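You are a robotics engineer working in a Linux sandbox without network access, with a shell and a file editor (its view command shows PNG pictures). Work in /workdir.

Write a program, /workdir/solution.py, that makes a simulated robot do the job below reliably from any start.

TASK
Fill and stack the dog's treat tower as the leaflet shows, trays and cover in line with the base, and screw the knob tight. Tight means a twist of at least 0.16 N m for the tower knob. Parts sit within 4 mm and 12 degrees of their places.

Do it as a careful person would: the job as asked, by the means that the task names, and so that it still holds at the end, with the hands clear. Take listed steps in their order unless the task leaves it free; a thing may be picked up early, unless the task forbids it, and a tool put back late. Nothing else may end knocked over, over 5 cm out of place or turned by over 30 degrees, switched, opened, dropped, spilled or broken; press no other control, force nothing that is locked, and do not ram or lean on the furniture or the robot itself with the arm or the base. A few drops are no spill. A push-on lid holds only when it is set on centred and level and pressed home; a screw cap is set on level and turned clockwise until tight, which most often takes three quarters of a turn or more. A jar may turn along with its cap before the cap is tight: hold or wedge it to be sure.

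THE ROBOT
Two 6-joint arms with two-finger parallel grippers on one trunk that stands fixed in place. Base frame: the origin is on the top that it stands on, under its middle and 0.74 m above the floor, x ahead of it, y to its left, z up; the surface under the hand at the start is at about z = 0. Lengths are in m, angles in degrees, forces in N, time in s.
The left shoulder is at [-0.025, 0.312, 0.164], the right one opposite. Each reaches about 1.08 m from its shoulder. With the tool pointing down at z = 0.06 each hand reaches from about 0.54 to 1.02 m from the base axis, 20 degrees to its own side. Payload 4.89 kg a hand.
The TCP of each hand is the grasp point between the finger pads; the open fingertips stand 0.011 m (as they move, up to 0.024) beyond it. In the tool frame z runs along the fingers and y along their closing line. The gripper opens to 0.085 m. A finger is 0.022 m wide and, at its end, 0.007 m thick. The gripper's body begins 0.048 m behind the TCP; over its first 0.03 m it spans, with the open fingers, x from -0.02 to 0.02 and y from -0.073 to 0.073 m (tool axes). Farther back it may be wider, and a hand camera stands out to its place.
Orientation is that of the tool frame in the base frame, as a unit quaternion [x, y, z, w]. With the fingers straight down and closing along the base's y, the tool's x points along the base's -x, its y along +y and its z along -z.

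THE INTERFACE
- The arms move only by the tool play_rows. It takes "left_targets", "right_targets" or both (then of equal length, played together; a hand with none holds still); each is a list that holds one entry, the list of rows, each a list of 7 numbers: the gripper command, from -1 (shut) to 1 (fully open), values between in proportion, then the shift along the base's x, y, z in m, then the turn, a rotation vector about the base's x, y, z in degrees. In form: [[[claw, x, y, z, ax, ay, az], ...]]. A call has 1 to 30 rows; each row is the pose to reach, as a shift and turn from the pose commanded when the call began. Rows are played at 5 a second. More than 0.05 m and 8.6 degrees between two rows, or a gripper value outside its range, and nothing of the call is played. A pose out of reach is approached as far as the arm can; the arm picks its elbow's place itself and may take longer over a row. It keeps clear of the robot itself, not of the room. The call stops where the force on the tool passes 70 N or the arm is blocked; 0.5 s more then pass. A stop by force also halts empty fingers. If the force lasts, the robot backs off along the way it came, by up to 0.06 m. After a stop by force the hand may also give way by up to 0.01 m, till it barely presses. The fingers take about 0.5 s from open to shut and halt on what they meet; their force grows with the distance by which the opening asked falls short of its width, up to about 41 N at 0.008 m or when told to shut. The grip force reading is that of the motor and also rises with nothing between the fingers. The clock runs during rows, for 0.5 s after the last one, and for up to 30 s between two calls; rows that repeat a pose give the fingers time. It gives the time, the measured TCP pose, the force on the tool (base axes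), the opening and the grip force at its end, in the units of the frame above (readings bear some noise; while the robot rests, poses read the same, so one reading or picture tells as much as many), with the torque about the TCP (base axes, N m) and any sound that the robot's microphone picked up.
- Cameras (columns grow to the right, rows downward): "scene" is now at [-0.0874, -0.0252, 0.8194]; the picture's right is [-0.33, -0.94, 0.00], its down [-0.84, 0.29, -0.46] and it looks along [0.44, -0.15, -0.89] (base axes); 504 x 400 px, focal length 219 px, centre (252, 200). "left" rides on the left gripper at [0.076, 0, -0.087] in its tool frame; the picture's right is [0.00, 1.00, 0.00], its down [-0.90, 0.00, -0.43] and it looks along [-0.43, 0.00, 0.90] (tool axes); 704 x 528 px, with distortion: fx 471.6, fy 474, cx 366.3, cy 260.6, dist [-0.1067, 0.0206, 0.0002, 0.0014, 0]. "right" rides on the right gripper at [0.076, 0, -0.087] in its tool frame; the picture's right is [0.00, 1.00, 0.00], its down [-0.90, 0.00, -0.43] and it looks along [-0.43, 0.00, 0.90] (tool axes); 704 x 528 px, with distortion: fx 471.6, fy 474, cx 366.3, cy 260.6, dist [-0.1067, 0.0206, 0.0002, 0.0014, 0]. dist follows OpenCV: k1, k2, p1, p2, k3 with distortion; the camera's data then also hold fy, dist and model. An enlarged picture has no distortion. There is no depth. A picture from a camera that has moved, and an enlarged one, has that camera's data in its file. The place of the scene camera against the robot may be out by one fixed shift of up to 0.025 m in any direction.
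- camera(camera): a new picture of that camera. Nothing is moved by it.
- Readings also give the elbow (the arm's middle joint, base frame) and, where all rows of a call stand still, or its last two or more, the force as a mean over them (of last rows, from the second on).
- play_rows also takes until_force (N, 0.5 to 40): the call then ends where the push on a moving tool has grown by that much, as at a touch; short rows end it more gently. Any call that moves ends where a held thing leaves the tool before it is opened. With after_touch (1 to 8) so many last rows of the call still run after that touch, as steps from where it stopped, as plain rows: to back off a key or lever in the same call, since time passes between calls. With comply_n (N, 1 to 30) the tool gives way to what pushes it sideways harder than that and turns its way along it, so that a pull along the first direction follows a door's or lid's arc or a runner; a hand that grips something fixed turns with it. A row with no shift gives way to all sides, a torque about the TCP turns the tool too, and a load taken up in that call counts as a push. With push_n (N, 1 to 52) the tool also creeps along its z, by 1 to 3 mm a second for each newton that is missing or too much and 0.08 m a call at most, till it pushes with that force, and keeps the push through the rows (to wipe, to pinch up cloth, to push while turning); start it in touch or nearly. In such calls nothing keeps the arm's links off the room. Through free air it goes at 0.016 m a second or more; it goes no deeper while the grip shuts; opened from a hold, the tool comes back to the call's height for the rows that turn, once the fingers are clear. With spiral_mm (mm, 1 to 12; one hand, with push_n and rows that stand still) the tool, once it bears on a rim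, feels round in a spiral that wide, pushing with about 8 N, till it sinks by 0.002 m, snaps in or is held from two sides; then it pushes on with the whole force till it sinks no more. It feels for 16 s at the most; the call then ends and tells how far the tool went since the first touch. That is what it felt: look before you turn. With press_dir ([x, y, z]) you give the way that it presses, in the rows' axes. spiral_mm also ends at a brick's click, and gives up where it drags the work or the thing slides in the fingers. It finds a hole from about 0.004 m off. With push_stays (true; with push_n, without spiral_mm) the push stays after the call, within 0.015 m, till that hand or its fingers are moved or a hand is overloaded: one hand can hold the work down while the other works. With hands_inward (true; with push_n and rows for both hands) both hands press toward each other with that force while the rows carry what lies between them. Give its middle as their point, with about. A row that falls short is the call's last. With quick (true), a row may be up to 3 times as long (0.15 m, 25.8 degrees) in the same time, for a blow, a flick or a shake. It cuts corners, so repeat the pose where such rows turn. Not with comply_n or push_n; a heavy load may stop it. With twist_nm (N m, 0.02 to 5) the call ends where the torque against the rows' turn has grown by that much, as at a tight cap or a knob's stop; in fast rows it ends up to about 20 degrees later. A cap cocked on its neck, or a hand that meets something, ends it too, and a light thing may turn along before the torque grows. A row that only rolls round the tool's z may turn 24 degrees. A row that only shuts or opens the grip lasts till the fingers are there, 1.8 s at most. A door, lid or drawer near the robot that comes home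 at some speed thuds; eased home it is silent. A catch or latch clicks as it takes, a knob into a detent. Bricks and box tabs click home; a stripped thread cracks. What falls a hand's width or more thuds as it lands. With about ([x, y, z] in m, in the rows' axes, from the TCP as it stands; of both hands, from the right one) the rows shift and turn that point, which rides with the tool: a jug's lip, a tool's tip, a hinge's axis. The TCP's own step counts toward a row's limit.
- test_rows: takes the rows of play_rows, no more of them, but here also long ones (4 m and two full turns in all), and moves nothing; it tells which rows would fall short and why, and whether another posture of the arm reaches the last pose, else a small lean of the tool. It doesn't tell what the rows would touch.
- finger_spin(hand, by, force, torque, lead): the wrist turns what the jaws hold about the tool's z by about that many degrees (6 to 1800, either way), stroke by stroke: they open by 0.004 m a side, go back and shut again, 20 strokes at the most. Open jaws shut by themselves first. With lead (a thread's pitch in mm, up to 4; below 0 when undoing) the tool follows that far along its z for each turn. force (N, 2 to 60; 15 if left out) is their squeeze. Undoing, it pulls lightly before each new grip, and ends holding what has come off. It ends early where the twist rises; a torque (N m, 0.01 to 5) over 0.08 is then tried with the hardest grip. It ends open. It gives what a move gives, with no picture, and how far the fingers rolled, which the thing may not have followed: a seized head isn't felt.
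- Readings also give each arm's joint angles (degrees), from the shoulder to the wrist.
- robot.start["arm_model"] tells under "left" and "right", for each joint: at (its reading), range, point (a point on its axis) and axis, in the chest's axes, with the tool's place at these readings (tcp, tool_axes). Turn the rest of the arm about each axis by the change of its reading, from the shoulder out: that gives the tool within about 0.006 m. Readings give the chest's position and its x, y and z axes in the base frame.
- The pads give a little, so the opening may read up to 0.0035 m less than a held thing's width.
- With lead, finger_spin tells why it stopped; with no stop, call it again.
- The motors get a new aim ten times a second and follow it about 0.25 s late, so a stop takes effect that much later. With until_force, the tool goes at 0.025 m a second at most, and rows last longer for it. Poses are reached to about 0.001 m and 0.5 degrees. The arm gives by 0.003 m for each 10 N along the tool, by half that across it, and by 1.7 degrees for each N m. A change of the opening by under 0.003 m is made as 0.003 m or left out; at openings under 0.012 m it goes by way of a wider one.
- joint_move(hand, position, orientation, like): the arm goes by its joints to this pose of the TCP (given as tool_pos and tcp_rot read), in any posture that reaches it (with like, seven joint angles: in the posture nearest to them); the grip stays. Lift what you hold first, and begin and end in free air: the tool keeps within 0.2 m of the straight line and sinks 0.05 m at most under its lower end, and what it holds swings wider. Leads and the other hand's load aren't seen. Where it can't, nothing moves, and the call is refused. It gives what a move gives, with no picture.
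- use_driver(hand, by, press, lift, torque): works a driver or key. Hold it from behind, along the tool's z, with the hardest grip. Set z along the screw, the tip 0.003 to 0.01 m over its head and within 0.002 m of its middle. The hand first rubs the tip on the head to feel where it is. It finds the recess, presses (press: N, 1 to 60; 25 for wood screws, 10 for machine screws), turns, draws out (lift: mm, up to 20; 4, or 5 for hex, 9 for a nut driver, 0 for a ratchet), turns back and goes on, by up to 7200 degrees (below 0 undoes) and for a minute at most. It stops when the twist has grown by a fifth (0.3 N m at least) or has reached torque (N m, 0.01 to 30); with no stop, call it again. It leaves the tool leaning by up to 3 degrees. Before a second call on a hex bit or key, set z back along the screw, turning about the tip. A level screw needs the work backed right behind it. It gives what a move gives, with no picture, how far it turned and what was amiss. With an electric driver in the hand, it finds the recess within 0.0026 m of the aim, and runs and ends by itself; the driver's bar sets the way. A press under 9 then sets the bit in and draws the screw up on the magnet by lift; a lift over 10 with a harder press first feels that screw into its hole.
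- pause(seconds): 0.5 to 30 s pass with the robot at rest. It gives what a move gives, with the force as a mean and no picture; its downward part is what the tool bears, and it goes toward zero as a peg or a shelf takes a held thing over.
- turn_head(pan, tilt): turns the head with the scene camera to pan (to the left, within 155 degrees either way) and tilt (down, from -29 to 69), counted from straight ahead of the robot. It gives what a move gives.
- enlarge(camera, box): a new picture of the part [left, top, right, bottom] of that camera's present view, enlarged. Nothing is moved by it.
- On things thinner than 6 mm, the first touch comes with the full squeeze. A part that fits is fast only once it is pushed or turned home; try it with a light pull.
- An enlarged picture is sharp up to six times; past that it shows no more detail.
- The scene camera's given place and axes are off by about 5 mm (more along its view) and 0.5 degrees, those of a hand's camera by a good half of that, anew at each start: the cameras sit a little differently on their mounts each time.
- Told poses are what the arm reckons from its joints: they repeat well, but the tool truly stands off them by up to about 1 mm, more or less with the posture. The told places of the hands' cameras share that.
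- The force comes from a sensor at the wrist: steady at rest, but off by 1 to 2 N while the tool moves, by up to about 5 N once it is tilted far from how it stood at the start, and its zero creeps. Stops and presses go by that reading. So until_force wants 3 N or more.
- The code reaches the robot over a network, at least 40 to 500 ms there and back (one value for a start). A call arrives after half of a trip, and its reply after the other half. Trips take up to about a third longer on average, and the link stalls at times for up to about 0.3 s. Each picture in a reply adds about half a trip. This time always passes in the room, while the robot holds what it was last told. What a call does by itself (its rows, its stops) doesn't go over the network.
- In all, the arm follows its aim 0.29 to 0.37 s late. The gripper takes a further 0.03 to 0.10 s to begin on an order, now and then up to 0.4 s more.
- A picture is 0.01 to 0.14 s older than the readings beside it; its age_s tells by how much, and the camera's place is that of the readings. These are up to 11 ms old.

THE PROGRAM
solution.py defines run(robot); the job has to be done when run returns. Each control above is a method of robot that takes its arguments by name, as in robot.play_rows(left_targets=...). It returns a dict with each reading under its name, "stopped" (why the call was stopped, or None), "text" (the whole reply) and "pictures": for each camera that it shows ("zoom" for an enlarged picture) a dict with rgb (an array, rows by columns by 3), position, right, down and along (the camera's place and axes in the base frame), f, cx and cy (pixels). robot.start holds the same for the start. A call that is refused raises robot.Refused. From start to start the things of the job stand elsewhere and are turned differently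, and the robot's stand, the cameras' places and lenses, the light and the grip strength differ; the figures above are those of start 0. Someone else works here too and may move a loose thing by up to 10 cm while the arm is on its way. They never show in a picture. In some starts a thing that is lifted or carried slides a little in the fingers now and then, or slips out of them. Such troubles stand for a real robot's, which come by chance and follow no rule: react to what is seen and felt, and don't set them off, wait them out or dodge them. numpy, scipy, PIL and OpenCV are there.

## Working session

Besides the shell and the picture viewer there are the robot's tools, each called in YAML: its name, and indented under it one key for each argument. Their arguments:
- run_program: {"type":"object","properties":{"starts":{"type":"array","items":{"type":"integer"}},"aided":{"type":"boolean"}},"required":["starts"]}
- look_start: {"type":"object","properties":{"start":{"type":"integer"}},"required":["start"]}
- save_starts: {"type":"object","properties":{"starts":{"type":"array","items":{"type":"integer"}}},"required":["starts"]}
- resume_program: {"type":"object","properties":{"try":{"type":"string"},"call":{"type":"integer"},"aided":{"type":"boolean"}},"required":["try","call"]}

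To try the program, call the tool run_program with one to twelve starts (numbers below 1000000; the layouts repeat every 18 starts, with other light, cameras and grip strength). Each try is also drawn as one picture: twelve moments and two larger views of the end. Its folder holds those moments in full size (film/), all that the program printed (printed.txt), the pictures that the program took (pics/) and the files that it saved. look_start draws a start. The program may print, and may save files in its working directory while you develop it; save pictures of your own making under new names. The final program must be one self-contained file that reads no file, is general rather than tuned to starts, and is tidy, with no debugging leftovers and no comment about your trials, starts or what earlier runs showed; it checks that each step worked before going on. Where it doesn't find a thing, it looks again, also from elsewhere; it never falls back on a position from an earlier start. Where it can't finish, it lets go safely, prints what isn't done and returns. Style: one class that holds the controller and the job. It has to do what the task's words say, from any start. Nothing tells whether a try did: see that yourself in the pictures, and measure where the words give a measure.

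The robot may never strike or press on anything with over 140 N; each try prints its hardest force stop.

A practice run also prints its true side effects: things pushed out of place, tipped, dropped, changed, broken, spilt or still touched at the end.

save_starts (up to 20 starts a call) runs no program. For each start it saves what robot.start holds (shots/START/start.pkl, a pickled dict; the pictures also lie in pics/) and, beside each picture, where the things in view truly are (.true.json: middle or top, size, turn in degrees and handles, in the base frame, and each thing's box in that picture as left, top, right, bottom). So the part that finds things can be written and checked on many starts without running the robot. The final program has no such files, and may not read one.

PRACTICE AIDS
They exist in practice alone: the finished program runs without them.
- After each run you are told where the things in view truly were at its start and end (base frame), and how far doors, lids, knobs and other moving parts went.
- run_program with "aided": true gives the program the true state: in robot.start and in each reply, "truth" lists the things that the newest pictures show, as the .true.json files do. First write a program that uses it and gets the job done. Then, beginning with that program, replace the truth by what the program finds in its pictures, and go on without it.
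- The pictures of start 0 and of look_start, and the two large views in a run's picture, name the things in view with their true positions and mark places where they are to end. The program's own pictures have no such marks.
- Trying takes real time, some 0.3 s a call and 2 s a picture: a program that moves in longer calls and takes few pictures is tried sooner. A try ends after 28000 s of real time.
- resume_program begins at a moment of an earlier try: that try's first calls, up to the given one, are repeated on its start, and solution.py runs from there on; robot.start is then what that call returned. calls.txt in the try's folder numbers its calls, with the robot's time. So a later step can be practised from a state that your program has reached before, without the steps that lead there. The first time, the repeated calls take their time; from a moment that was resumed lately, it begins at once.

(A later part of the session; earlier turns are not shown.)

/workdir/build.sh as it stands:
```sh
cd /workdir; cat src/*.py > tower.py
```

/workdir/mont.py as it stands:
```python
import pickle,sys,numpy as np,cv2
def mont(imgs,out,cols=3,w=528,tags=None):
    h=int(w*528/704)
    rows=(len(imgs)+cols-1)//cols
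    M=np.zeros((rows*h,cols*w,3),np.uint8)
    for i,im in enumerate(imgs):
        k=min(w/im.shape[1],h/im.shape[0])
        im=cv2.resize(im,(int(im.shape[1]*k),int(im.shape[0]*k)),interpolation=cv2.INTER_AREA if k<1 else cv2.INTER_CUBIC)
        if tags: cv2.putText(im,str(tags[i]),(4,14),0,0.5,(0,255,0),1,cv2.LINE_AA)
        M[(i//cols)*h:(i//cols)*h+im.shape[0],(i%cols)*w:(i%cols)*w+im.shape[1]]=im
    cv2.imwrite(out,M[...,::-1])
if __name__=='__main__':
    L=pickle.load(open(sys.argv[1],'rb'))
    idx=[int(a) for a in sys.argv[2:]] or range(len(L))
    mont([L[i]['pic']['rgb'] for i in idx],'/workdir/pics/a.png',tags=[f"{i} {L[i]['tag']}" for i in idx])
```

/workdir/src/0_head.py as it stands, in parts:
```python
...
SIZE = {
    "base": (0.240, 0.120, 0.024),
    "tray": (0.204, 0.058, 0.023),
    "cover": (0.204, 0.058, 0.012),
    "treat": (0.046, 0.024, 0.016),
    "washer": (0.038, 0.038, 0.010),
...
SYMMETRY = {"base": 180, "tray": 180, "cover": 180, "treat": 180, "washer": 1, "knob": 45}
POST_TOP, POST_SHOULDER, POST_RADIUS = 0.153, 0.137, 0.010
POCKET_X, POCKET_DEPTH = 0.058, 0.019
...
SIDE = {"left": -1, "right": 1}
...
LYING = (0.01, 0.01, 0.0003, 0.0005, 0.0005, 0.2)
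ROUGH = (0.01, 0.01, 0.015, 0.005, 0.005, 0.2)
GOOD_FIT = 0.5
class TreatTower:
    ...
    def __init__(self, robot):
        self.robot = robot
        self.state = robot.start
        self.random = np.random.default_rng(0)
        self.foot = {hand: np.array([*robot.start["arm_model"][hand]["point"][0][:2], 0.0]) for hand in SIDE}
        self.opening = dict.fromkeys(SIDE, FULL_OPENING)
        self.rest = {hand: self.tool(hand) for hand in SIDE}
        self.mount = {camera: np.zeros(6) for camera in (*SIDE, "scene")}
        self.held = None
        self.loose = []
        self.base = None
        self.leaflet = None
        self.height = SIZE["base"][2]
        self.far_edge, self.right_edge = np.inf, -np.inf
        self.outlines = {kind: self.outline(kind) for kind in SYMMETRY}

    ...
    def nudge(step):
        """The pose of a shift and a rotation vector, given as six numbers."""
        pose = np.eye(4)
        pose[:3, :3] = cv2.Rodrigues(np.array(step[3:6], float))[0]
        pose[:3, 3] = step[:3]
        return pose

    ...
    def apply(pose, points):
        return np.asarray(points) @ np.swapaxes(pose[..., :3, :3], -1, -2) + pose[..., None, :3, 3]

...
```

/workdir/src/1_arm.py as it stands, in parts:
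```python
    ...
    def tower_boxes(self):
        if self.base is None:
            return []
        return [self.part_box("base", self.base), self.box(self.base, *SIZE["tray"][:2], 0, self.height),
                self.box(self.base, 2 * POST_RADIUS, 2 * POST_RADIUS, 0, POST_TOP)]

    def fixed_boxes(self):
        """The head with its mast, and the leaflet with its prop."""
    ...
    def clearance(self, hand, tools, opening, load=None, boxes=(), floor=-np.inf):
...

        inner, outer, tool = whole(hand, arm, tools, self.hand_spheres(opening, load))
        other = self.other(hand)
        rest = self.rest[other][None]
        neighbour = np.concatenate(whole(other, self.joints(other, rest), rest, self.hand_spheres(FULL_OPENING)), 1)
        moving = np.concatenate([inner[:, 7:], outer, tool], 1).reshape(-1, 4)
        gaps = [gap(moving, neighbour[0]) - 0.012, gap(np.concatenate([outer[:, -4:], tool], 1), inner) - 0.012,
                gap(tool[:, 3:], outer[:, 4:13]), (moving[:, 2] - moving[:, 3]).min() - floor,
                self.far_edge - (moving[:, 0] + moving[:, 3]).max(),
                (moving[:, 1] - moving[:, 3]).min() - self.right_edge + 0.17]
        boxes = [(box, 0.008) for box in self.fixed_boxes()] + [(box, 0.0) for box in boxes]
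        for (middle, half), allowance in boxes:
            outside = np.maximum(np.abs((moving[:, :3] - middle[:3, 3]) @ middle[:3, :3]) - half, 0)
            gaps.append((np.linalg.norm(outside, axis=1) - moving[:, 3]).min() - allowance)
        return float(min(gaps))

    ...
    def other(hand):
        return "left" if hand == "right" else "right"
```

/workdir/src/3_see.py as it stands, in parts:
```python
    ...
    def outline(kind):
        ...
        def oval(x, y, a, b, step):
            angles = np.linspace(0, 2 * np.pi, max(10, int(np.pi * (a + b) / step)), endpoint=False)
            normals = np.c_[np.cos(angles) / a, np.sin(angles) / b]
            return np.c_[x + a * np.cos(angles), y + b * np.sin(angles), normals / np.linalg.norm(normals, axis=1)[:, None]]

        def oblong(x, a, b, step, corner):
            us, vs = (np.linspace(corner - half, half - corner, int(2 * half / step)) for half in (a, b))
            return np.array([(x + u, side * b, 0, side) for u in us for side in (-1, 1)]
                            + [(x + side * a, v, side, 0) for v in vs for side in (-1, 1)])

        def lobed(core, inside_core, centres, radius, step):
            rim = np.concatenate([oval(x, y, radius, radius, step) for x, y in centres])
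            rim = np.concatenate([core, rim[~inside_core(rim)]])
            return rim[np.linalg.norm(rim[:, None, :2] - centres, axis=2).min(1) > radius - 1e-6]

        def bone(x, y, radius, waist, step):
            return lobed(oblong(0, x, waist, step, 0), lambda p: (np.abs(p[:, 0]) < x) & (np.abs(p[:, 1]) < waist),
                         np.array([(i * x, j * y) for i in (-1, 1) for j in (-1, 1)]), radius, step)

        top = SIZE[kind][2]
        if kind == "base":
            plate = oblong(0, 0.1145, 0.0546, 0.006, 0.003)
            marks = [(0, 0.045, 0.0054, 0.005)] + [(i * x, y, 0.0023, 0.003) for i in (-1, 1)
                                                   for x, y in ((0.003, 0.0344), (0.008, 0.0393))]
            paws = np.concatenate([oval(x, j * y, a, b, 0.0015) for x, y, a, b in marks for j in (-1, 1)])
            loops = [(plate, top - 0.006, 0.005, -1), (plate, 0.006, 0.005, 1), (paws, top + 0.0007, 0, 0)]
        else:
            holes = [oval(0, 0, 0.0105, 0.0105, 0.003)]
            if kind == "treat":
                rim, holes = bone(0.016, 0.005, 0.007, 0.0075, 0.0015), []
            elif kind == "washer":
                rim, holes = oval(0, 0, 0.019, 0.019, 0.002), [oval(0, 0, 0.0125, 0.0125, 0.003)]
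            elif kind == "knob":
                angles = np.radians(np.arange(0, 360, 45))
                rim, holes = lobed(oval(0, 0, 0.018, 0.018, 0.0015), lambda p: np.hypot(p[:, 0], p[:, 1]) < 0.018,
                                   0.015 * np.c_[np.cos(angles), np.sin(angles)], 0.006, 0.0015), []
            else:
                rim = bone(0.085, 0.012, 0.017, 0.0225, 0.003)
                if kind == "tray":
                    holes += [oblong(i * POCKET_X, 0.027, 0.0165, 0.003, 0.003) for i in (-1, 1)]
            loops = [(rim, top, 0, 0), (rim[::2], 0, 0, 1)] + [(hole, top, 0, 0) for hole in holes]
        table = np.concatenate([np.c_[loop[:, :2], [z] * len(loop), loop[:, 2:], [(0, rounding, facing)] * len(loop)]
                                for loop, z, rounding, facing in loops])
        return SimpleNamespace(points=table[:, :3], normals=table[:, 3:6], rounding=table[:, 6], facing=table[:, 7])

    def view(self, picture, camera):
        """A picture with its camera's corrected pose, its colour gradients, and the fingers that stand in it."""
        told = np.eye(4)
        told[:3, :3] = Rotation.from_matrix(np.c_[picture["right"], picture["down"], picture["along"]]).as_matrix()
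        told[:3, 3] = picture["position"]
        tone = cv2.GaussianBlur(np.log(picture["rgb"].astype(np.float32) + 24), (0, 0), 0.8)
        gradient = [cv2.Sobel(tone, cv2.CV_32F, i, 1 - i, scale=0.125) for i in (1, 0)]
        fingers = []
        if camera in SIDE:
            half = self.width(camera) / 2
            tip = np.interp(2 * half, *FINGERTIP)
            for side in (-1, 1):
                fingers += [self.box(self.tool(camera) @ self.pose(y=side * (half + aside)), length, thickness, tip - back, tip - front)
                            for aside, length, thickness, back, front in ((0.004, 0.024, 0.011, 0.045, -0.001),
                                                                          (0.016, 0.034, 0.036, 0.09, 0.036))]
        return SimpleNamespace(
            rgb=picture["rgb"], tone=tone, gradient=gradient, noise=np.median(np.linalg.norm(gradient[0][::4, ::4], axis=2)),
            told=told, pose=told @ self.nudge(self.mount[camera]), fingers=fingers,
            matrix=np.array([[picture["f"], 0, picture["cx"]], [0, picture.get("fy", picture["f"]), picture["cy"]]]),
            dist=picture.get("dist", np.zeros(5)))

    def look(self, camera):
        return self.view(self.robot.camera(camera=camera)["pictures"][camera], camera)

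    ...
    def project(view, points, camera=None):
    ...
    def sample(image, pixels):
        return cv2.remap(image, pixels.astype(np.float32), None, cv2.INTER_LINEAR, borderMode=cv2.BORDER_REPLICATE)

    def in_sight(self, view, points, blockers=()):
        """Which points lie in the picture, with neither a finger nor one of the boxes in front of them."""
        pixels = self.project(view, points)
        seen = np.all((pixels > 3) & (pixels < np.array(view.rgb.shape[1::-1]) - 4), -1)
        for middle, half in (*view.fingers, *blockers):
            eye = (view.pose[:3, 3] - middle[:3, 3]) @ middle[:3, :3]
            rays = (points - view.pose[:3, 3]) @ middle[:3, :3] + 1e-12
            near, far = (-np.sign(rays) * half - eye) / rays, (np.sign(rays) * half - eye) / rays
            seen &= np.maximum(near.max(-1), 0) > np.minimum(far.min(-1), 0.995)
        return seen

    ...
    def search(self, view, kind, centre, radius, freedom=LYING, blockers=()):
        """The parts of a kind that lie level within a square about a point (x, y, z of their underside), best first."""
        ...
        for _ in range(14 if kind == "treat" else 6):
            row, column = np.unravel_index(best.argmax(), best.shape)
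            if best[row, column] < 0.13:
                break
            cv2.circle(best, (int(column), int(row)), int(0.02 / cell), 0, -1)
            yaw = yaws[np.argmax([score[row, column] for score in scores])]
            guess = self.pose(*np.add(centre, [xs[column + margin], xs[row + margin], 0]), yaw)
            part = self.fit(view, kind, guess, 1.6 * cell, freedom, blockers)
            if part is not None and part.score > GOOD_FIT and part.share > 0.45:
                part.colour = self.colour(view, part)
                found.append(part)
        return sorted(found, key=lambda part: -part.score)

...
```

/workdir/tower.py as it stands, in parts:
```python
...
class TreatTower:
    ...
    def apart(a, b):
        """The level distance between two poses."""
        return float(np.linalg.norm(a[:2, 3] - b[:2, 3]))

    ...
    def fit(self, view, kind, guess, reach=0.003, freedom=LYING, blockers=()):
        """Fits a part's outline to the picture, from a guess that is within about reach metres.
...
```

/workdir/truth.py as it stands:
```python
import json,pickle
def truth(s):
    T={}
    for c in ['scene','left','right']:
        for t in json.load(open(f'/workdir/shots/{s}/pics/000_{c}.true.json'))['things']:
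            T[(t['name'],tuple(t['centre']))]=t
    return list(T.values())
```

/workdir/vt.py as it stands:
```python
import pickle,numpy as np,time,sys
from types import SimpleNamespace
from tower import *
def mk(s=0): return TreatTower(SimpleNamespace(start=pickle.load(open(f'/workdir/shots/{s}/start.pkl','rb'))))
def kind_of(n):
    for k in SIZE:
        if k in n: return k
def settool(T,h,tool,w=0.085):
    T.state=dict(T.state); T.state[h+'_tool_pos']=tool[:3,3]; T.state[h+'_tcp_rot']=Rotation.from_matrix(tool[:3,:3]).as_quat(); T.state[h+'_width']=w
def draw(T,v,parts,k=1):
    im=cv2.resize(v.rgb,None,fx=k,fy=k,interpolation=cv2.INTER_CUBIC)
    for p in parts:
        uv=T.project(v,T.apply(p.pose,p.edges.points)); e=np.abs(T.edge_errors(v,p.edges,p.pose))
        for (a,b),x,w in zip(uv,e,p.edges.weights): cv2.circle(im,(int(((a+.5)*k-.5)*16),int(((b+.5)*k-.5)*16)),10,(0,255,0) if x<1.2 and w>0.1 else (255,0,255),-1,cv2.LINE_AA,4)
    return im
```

```bash
cd /workdir && python3 - <<'E'
s=open('src/0_head.py').read()
s=s.replace('''POST_TOP, POST_SHOULDER''','''COLOURS = {
    ("base", "grey"): (88, 86, 82), ("cover", "orange"): (203, 108, 44),
    ("tray", "blue"): (54, 87, 138), ("tray", "yellow"): (185, 165, 48),
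    ("tray", "purple"): (97, 65, 116), ("tray", "teal"): (46, 125, 112),
    ("treat", "beige"): (176, 134, 76), ("treat", "red"): (118, 43, 27),
    ("treat", "green"): (90, 102, 38), ("treat", "brown"): (68, 39, 19),
    ("washer", "white"): (188, 177, 160), ("knob", "red"): (150, 35, 26),
}
POST_TOP, POST_SHOULDER''')
s=s.replace('''        self.mount = {camera: np.zeros(6) for camera in (*SIDE, "scene")}
''','''        self.mount = {hand: np.eye(4) for hand in SIDE}
        self.scene_shift = np.zeros(3)
''')
s=s.replace('''        self.far_edge, self.right_edge = np.inf, -np.inf
''','''        self.table = np.array([[-np.inf, -np.inf], [np.inf, np.inf]])
''')
open('src/0_head.py','w').write(s)
s=open('src/1_arm.py').read()
s=s.replace("self.far_edge -","self.table[1, 0] -").replace("self.right_edge +","self.table[0, 1] +")
open('src/1_arm.py','w').write(s)
s=open('src/3_see.py').read()
s=s.replace('''            holes = [oval(0, 0, 0.0105, 0.0105, 0.003)]
            if kind == "treat":
                rim, holes = bone(0.016, 0.005, 0.007, 0.0075, 0.0015), []
            elif kind == "washer":
                rim, holes = oval(0, 0, 0.019, 0.019, 0.002), [oval(0, 0, 0.0125, 0.0125, 0.003)]
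            elif kind == "knob":
                angles = np.radians(np.arange(0, 360, 45))
                rim, holes = lobed(oval(0, 0, 0.018, 0.018, 0.0015), lambda p: np.hypot(p[:, 0], p[:, 1]) < 0.018,
                                   0.015 * np.c_[np.cos(angles), np.sin(angles)], 0.006, 0.0015), []
            else:
''','''            holes = [oval(0, 0, 0.0106, 0.0106, 0.003)]
            if kind == "treat":
                rim, holes = bone(0.016, 0.005, 0.0068, 0.0074, 0.0015), []
            elif kind == "washer":
                rim = oval(0, 0, 0.0188, 0.0188, 0.002)
            elif kind == "knob":
                angles = np.radians(np.arange(0, 360, 5))
                wave = (0.0196 + 0.0012 * np.cos(8 * angles)) * np.exp(1j * angles)
                normals = np.exp(1j * np.angle(np.roll(wave, -1) - np.roll(wave, 1))) * -1j
                rim, holes, top = np.c_[wave.real, wave.imag, normals.real, normals.imag], [], 0.0248
            else:
''')
s=s.replace('''            loops = [(rim, top, 0, 0), (rim[::2], 0, 0, 1)] + [(hole, top, 0, 0) for hole in holes]
''','''            chamfer = 0.0012 if kind == "washer" else 0
            loops = [(rim, top, 0, 0), (rim[::2], 0, 0, 1)] + [(hole, top - chamfer, 0, 0) for hole in holes]
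''')
s=s.replace('''        def lobed(core, inside_core, centres, radius, step):
            rim = np.concatenate([oval(x, y, radius, radius, step) for x, y in centres])
            rim = np.concatenate([core, rim[~inside_core(rim)]])
            return rim[np.linalg.norm(rim[:, None, :2] - centres, axis=2).min(1) > radius - 1e-6]

        def bone(x, y, radius, waist, step):
            return lobed(oblong(0, x, waist, step, 0), lambda p: (np.abs(p[:, 0]) < x) & (np.abs(p[:, 1]) < waist),
                         np.array([(i * x, j * y) for i in (-1, 1) for j in (-1, 1)]), radius, step)
''','''        def bone(x, y, radius, waist, step):
            centres = np.array([(i * x, j * y) for i in (-1, 1) for j in (-1, 1)])
            lobes = np.concatenate([oval(*centre, radius, radius, step) for centre in centres])
            rim = np.concatenate([oblong(0, x, waist, step, 0), lobes[np.any(np.abs(lobes[:, :2]) > (x, waist), 1)]])
            return rim[np.linalg.norm(rim[:, None, :2] - centres, axis=2).min(1) > radius - 1e-6]
''')
s=s.replace('''        fingers = []
        if camera in SIDE:
''','''        pose, fingers = self.pose(*self.scene_shift) @ told, []
        if camera in SIDE:
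            pose = told @ self.mount[camera]
''')
s=s.replace("told=told, pose=told @ self.nudge(self.mount[camera]), fingers","told=told, pose=pose, fingers")
i=s.index("            if part is not None and part.score > GOOD_FIT")
s=s[:i]+'''            if part is not None and part.score > GOOD_FIT and part.share > 0.4:
                part.colour = self.colour(view, part)
                found.append(part)
        return sorted((part for part in found if part.colour), key=lambda part: -part.score)

    def colour(self, view, part):
        """The name of a part's colour; None if no part of its kind looks like that."""
        x, y = {"base": (0.1, 0.045), "tray": (0.093, 0.012), "cover": (0.093, 0.012), "treat": (0.015, 0.005),
                "washer": (0.011, 0.011), "knob": (0.007, 0.007)}[part.kind]
        points = self.apply(part.pose, [(i * x, j * y, SIZE[part.kind][2]) for i in (-1, 1) for j in (-1, 1)])
        points = points[self.in_sight(view, points)]
        if not len(points):
            return None
        pixels = self.project(view, points)[:, None] + [(i, j) for i in (-1, 0, 1) for j in (-1, 0, 1)]
        part.rgb = np.median(self.sample(view.rgb, pixels), (0, 1))

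        def difference(name):
            red, green, blue = np.log((part.rgb + 8) / np.add(COLOURS[name], 8))
            return np.linalg.norm([green - red, 0.45 * (blue - red), 0.3 * (red + green) / 2])

        nearest = min((name for name in COLOURS if SIZE[name[0]][0] == SIZE[part.kind][0]), key=difference)
        part.diff = difference(nearest)
        return nearest[1] if nearest[0] == part.kind and difference(nearest) < 0.5 else None

'''
open('src/3_see.py','w').write(s)
E
cat > src/4_find.py <<'E'
    # ---------------------------------------------------------------- finding things

    def map_room(self, view):
        """Finds the table's edges and the leaflet, in a picture that shows the whole table."""
        cell = 0.005
        xs, ys = np.arange(-0.3, 1.2, cell), np.arange(-1.2, 1.2, cell)
        plane = np.stack(np.broadcast_arrays(xs[:, None], ys, 0.0), -1)
        tone = self.sample(view.tone, self.project(view, plane))
        hue = tone - tone.mean(2, keepdims=True)
        usual = np.median(hue[(xs > 0.15) & (xs < 0.5)][:, np.abs(ys) < 0.3], (0, 1))
        bare = np.linalg.norm(hue - usual, axis=2) < 0.5 * np.linalg.norm(usual)
        for axis, (places, shares) in enumerate(((xs, bare[:, np.abs(ys) < 0.5].mean(1)),
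                                                 (ys, bare[(xs > 0.25) & (xs < 0.7)].mean(0)))):
            total, middle = np.cumsum(shares - 0.25), np.searchsorted(places, (0.3, 0.0)[axis])
            self.table[:, axis] = places[total[:middle].argmin()], places[middle + total[middle:].argmax()]

        half = SIZE["leaflet"][0] / 2
        grid = np.stack(np.meshgrid(*[np.arange(-0.28, 0.281, cell)] * 2, indexing="ij"), -1)
        best = 0.5
        for yaw in range(-135, -44, 2):
            along, back = np.moveaxis(grid @ self.pose(yaw=yaw)[:2, :2], -1, 0)
            card = (np.abs(along) < half) & (back > 0) & (back < 0.04)
            front = (np.abs(along) < half) & (back < 0) & (back > -0.03)
            sides = (np.abs(np.abs(along) - half - 0.035) < 0.025) & (back > 0) & (back < 0.04)
            stencil = (front / front.sum() + sides / sides.sum()) / 2 - card / card.sum()
            scores = cv2.filter2D(bare.astype(np.float32), -1, stencil)
            i, j = np.unravel_index(scores.argmax(), scores.shape)
            if scores[i, j] > best:
                best, self.leaflet = scores[i, j], self.pose(xs[i], ys[j], 0, yaw)

    def scene_tiles(self):
        """Enlarged pictures of the table, each with the middle of the square that it shows."""
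        self.state = self.robot.turn_head(pan=0, tilt=62)
        whole = self.look("scene")
        self.map_room(whole)
        tiles = []
        for x in np.arange(0.1, self.table[1, 0], 0.26):
            for y in np.linspace(self.table[0, 1] + 0.15, self.table[1, 1] - 0.15, 5):
                corners = self.project(whole, np.array([(x + i, y + j, 0) for i in (-0.19, 0.19) for j in (-0.21, 0.21)]))
                box = np.clip([corners.min(0), corners.max(0)], 0, whole.rgb.shape[1::-1]).astype(int)
                if np.all(box[1] - box[0] > 30):
                    picture = self.robot.enlarge(camera="scene", box=box.ravel().tolist())["pictures"]["zoom"]
                    tiles.append((self.view(picture, "scene"), np.array([x, y, 0])))
        return tiles

    def gather(self, tiles, kinds, freedom=LYING):
        """The parts of these kinds that lie on the table in the pictures, each once and the surest first."""
        blockers = self.fixed_boxes() + self.tower_boxes()
        seen = [part for view, centre in tiles for kind in kinds
                for part in self.search(view, kind, centre, 0.15, freedom, self.fixed_boxes() if kind == "base" else blockers)]
        parts = []
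        for part in sorted(seen, key=lambda part: -part.score * part.share**0.3):
            on_table = np.all((self.table[0] < part.pose[:2, 3]) & (part.pose[:2, 3] < self.table[1]))
            if on_table and not any(self.overlap(part, other) for other in parts):
                parts.append(part)
        return parts

    def overlap(self, a, b):
        """Whether the middle of one part lies within the other."""
        return any(np.all(np.abs((np.linalg.inv(one.pose) @ two.pose)[:2, 3]) < np.array(SIZE[one.kind][:2]) * 0.45)
                   for one, two in ((a, b), (b, a)))

E
sh build.sh; cat > s1.py <<'E'
from vt import *
from truth import truth
np.set_printoptions(precision=3,suppress=True,linewidth=160)
for s in (0,5,9):
    L=pickle.load(open(f'runs/008_start{s}/log.pkl','rb')); T=mk(s)
    v=T.view(L[0]['pic'],'scene'); t0=time.time(); T.map_room(v)
    lf=[t for t in L[0]['truth'] if kind_of(t['name'])=='leaflet']
    print(s,T.table.ravel(),T.leaflet[:2,3],T.yaw(T.leaflet),[(t['centre'],t['yaw']) for t in lf],time.time()-t0)
    v=T.view(L[1]['pic'],'scene'); T.map_room(v)
    print(s,T.table.ravel(),T.leaflet[:2,3],T.yaw(T.leaflet))
    cs=[np.array([x,y,0]) for x in (.12,.36,.6) for y in (-.54,-.18,.18,.5)]
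    tiles=[(T.view(L[2+i]['pic'],'scene'),c) for i,c in enumerate(cs)]
    t0=time.time(); b=T.gather(tiles,['base'],ROUGH); print([(p.pose[:3,3],round(p.score,2),round(p.diff,2)) for p in b]); T.base=b[0].pose
    for p in T.gather(tiles,['tray','cover','treat','washer','knob'],ROUGH):
        t=min(truth(s),key=lambda t:np.linalg.norm(np.array(t['centre'][:2])-p.pose[:2,3]))
        print('  ',p.kind,p.colour,'%.2f %.2f d%.2f'%(p.score,p.share,p.diff),'|',t['name'],p.pose[:3,3]-[*t['centre'][:2],0])
    print(time.time()-t0)
E
python3 s1.py
```

```text
0 [-0.07  -0.85   0.835  0.79 ] [ 0.61  -0.105] -91.0 [] 0.2794919013977051
0 [-0.07  -0.85   0.835  0.79 ] [ 0.61 -0.11] -91.0
[]Traceback (most recent call last):
  File "/workdir/s1.py", line 13, in <module>
    t0=time.time(); b=T.gather(tiles,['base'],ROUGH); print([(p.pose[:3,3],round(p.score,2),round(p.diff,2)) for p in b]); T.base=b[0].pose
                                                                                                                                  ~^^^
IndexError: list index out of range
```

```bash
cd /workdir && cat > s2.py <<'E'
from vt import *
from mont import mont
np.set_printoptions(precision=3,suppress=True,linewidth=160)
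ims=[]
for s in (0,5,9):
    L=pickle.load(open(f'runs/008_start{s}/log.pkl','rb')); T=mk(s)
    view=T.view(L[0]['pic'],'scene'); self=T
    cell = 0.005
    xs, ys = np.arange(-0.3, 1.2, cell), np.arange(-1.2, 1.2, cell)
    plane = np.stack(np.broadcast_arrays(xs[:, None], ys, 0.0), -1)
    tone = self.sample(view.tone, self.project(view, plane))
    hue = tone - tone.mean(2, keepdims=True)
    usual = np.median(hue[(xs > 0.15) & (xs < 0.5)][:, np.abs(ys) < 0.3], (0, 1))
    d=np.linalg.norm(hue - usual, axis=2)/np.linalg.norm(usual)
    ims+=[self.sample(view.rgb, self.project(view, plane))[::-1,::-1],np.dstack([(d<0.3)*255,(d<0.4)*255,(d<0.5)*255]).astype(np.uint8)[::-1,::-1]]
    T.map_room(view)
    cs=[np.array([x,y,0]) for x in (.12,.36,.6) for y in (-.54,-.18,.18,.5)]
    for i,c in enumerate(cs):
        v=T.view(L[2+i]['pic'],'scene')
        col=T.colour; T.colour=lambda v,p:(col(v,p),'x')
        for p in T.search(v,'base',c,0.15,ROUGH): print(s,i,p.pose[:3,3],p.score,p.share,p.colour,p.rgb,p.diff)
        T.colour=col
mont(ims,'pics/a.png',2,600)
E
python3 s2.py
```

```text
0 1 [ 0.249 -0.119  0.006] 0.9935064935064936 0.8677685950413223 ('grey', 'x') [75. 72. 65.] 0.05649130127712779
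0 5 [ 0.249 -0.119  0.007] 0.978494623655914 0.9545454545454546 ('grey', 'x') [85.5 84.  76. ] 0.02104811755044779
5 2 [0.269 0.095 0.003] 0.7861361413850231 0.6900826446280992 ('grey', 'x') [73.5 73.  68. ] 0.04925742962323693
5 6 [0.264 0.092 0.016] 0.8446625101787593 1.0 ('grey', 'x') [72.  71.5 67. ] 0.05452151248851902
9 6 [0.283 0.042 0.009] 0.5637270602928104 0.8925619834710744 ('grey', 'x') [92.  88.5 80. ] 0.03353911544269013
```

View /workdir/pics/a.png

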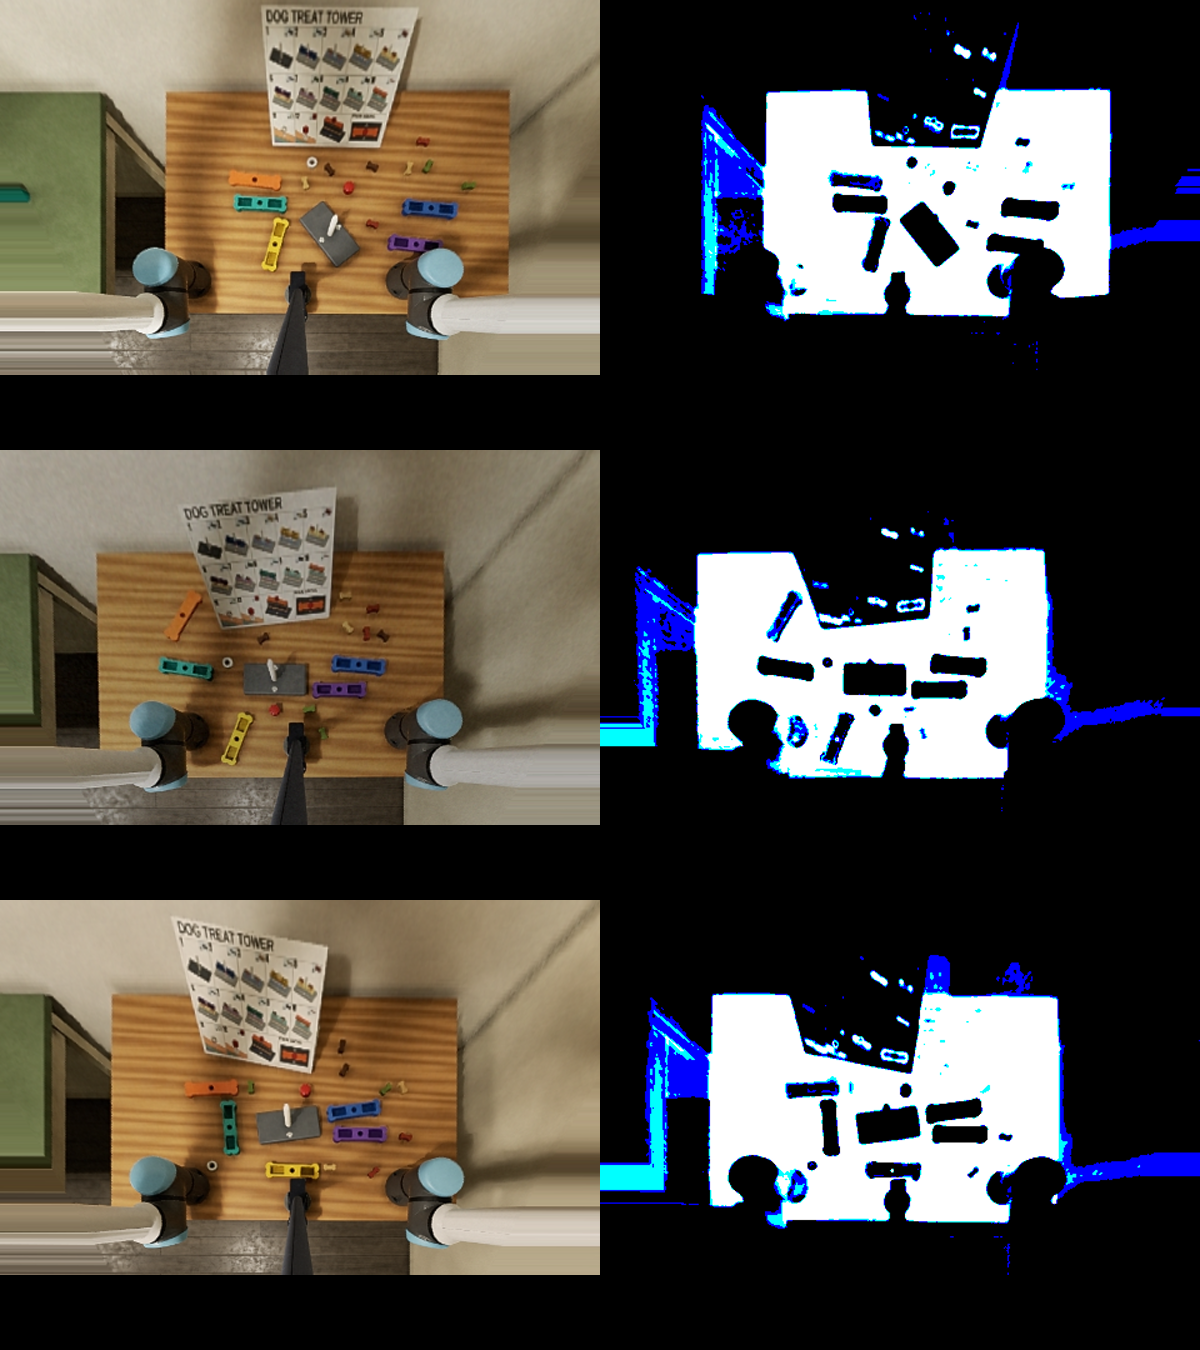

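```bash
cd /workdir && python3 - <<'E'
s=open('src/3_see.py').read()
s=s.replace("seen &= np.maximum(near.max(-1), 0) > np.minimum(far.min(-1), 0.995)","seen &= (near.max(-1) < 0) | (near.max(-1) > np.minimum(far.min(-1), 0.995))")
s=s.replace("part.score > GOOD_FIT and part.share > 0.4","part.score > (0.35 if kind == \"base\" else GOOD_FIT) and part.share > 0.4")
open('src/3_see.py','w').write(s)
s=open('src/4_find.py').read()
s=s.replace("< 0.5 * np.linalg.norm(usual)","< 0.3 * np.linalg.norm(usual)")
open('src/4_find.py','w').write(s)
E
sh build.sh; python3 s1.py
```

```text
0 [-0.065 -0.845  0.83   0.54 ] [ 0.61  -0.105] -91.0 [] 0.24479460716247559
0 [-0.065 -0.845  0.83   0.54 ] [ 0.61  -0.105] -91.0
[(array([ 0.249, -0.119,  0.007]), np.float64(0.98), np.float64(0.02))]
   cover orange 1.00 1.00 d0.12 | orange tower cover [0.015 0.003 0.004]
   tray blue 1.00 1.00 d0.02 | blue swing tray [0.009 0.004 0.013]
   tray teal 1.00 1.00 d0.12 | teal swing tray [0.013 0.002 0.006]
   tray yellow 0.99 1.00 d0.06 | yellow swing tray [0.013 0.003 0.007]
   treat beige 0.94 1.00 d0.05 | beige bone treat [ 0.015 -0.002  0.005]
   washer white 0.94 1.00 d0.05 | thick washer [0.013 0.001 0.008]
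   treat green 0.92 1.00 d0.06 | green bone treat [ 0.016 -0.002  0.004]
   knob red 0.87 1.00 d0.08 | tower knob [0.011 0.003 0.01 ]
   tray purple 0.87 1.00 d0.07 | blue swing tray [-0.131  0.06   0.013]
   treat red 0.85 1.00 d0.10 | red bone treat [ 0.015 -0.002  0.006]
   treat red 0.85 1.00 d0.10 | red bone treat [0.015 0.001 0.002]
   treat green 0.83 1.00 d0.07 | green bone treat [ 0.015 -0.004  0.005]
   treat brown 0.83 1.00 d0.04 | brown bone treat [0.013 0.002 0.007]
   treat brown 0.77 1.00 d0.06 | brown bone treat [ 0.018 -0.001 -0.   ]
   treat green 0.52 1.00 d0.45 | blue swing tray [-0.304 -0.047  0.002]
   treat brown 0.50 1.00 d0.46 | red bone treat [-0.246 -0.166 -0.007]
   treat brown 0.58 0.48 d0.10 | yellow swing tray [-0.188 -0.146 -0.   ]
22.222472667694092
5 [-0.115 -0.59   0.79   0.815] [0.5   0.095] -83.0 [] 0.25349926948547363
5 [-0.115 -0.59   0.79   1.195] [0.5   0.095] -83.0
[(array([0.264, 0.092, 0.016]), np.float64(0.84), np.float64(0.05))]
   tray teal 0.99 1.00 d0.05 | teal swing tray [0.005 0.011 0.014]
   tray blue 0.99 1.00 d0.07 | blue swing tray [0.009 0.01  0.015]
   tray purple 0.99 1.00 d0.08 | purple swing tray [0.008 0.01  0.015]
   tray yellow 0.98 1.00 d0.03 | yellow swing tray [0.006 0.008 0.01 ]
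   cover orange 0.96 1.00 d0.10 | orange tower cover [0.006 0.012 0.016]
   treat beige 0.93 1.00 d0.09 | beige bone treat [0.014 0.011 0.012]
   treat green 0.91 1.00 d0.09 | green bone treat [0.01  0.008 0.002]
   washer white 0.91 1.00 d0.07 | thick washer [0.012 0.014 0.004]
   treat beige 0.91 1.00 d0.08 | beige bone treat [0.01  0.011 0.014]
   treat brown 0.88 1.00 d0.04 | brown bone treat [0.014 0.013 0.004]
   treat red 0.88 1.00 d0.13 | red bone treat [0.017 0.008 0.008]
   treat green 0.88 1.00 d0.01 | green bone treat [0.01  0.01  0.007]
   treat red 0.87 1.00 d0.11 | red bone treat [0.015 0.008 0.006]
   knob red 0.75 1.00 d0.10 | tower knob [0.008 0.009 0.008]
   treat brown 0.60 1.00 d0.16 | brown bone treat [0.011 0.01  0.   ]
22.723040342330933
9 [-0.09 -0.64  0.81  0.76] [0.54  0.165] -101.0 [] 0.22960925102233887
9 [-0.09  -0.64   0.805  0.755] [0.54  0.165] -101.0
[(array([0.283, 0.042, 0.009]), np.float64(0.56), np.float64(0.03))]
   tray purple 1.00 1.00 d0.09 | purple swing tray [-0.015  0.004  0.012]
   tray teal 0.99 1.00 d0.05 | teal swing tray [-0.014  0.005  0.015]
   tray blue 0.98 1.00 d0.04 | blue swing tray [-0.015  0.004  0.011]
   treat beige 0.95 1.00 d0.07 | beige bone treat [-0.014  0.002  0.007]
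   treat beige 0.94 1.00 d0.07 | beige bone treat [-0.014  0.004  0.01 ]
   treat brown 0.91 1.00 d0.08 | brown bone treat [-0.013  0.003  0.008]
   cover orange 0.96 0.83 d0.03 | orange tower cover [-0.01   0.007  0.011]
   treat green 0.91 1.00 d0.07 | green bone treat [-0.009  0.006  0.006]
   treat red 0.89 1.00 d0.13 | purple swing tray [-0.159 -0.054  0.004]
   treat brown 0.89 1.00 d0.12 | brown bone treat [-0.01   0.002  0.006]
   tray yellow 1.00 0.66 d0.11 | yellow swing tray [-0.015  0.004  0.014]
   treat red 0.86 1.00 d0.16 | red bone treat [-0.015  0.003  0.006]
   cover orange 0.53 1.00 d0.24 | red bone treat [-0.005 -0.099  0.001]
   knob red 0.52 1.00 d0.17 | tower knob [-0.009 -0.009  0.007]
   cover orange 0.52 1.00 d0.26 | beige bone treat [ 0.123 -0.121 -0.008]
   treat brown 0.54 0.79 d0.13 | brown bone treat [0.053 0.07  0.   ]
   treat beige 0.55 0.63 d0.09 | orange tower cover [ 0.221  0.073 -0.001]
22.246865272521973
```

```bash
cd /workdir && cat > s3.py <<'E'
from vt import *
from mont import mont
np.set_printoptions(precision=3,suppress=True,linewidth=160)
ims=[];tags=[]
shift={0:(.013,.002,.008),5:(.008,.01,.014),9:(-.014,.004,.012)}
for s,names in ((0,['beige']),(5,['brown','knob']),(9,['green','washer','knob'])):
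    L=pickle.load(open(f'runs/008_start{s}/log.pkl','rb')); T=mk(s); T.scene_shift=-np.array(shift[s])
    T.map_room(T.view(L[0]['pic'],'scene'))
    cs=[np.array([x,y,0]) for x in (.12,.36,.6) for y in (-.54,-.18,.18,.5)]
    for t in L[0]['truth']:
        if not any(n in t['name'] for n in names): continue
        k=kind_of(t['name']); P=T.pose(*t['centre'][:2],0,t['yaw'])
        i=np.argmin([np.abs(c[:2]-P[:2,3]).max() for c in cs]); v=T.view(L[2+i]['pic'],'scene')
        p=T.fit(v,k,P,0.003)
        f=[q for q in T.search(v,k,cs[i],0.19) if T.apart(q.pose,P)<0.02]
        print(s,t['name'],t['centre'],'fit %.2f'%p.score,p.pose[:2,3]-P[:2,3],T.colour(v,p),p.rgb,'| search',[(round(q.score,2),q.pose[:2,3]-P[:2,3]) for q in f], np.abs(cs[i][:2]-P[:2,3]))
        u,w=T.project(v,P[None,:3,3])[0].astype(int); im=draw(T,v,f or [p],6)
        ims.append(im[max(0,6*w-220):6*w+170,max(0,6*u-240):6*u+240]); tags.append(f"{s} {t['name']}")
mont(ims,'pics/a.png',4,400,tags)
E
python3 s3.py
```

```text
0 beige bone treat [0.495, -0.429, 0.008] fit 0.94 [-0.001 -0.002] beige [186.5 148.5  76.5] | search [(np.float64(0.94), array([-0.001, -0.002]))] [0.105 0.111]
0 beige bone treat [0.438, -0.026, 0.008] fit 0.84 [-0.001 -0.   ] beige [198. 164.  89.] | search [(np.float64(0.84), array([-0.001, -0.   ]))] [0.078 0.154]
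5 brown bone treat [0.425, -0.338, 0.008] fit 0.75 [0.003 0.   ] brown [58. 31. 14.] | search [(np.float64(0.75), array([0.003, 0.   ]))] [0.065 0.158]
5 brown bone treat [0.418, 0.127, 0.008] fit 0.87 [-0.     0.002] brown [62.5 36.  19. ] | search [(np.float64(0.86), array([-0.   ,  0.002]))] [0.058 0.053]
5 tower knob [0.139, 0.085, 0.014] fit 0.78 [-0.001 -0.001] red [147.  39.  30.] | search [(np.float64(0.78), array([-0.001, -0.001]))] [0.019 0.095]
9 green bone treat [0.44, -0.342, 0.008] fit 0.91 [-0.003  0.   ] green [81.5 90.  28. ] | search [(np.float64(0.91), array([-0.003,  0.   ]))] [0.08  0.162]
9 green bone treat [0.445, 0.182, 0.008] fit 0.93 [0.001 0.001] green [ 99.  109.5  36. ] | search [(np.float64(0.93), array([0.001, 0.001]))] [0.085 0.002]
9 thick washer [0.14, 0.332, 0.005] fit 0.98 [0.002 0.002] white [167.5 153.5 124. ] | search [(np.float64(0.98), array([0.002, 0.002]))] [0.02  0.152]
9 tower knob [0.429, -0.029, 0.014] fit 0.82 [-0. -0.] red [180.  44.  31.] | search [(np.float64(0.81), array([-0., -0.]))] [0.069 0.151]
```

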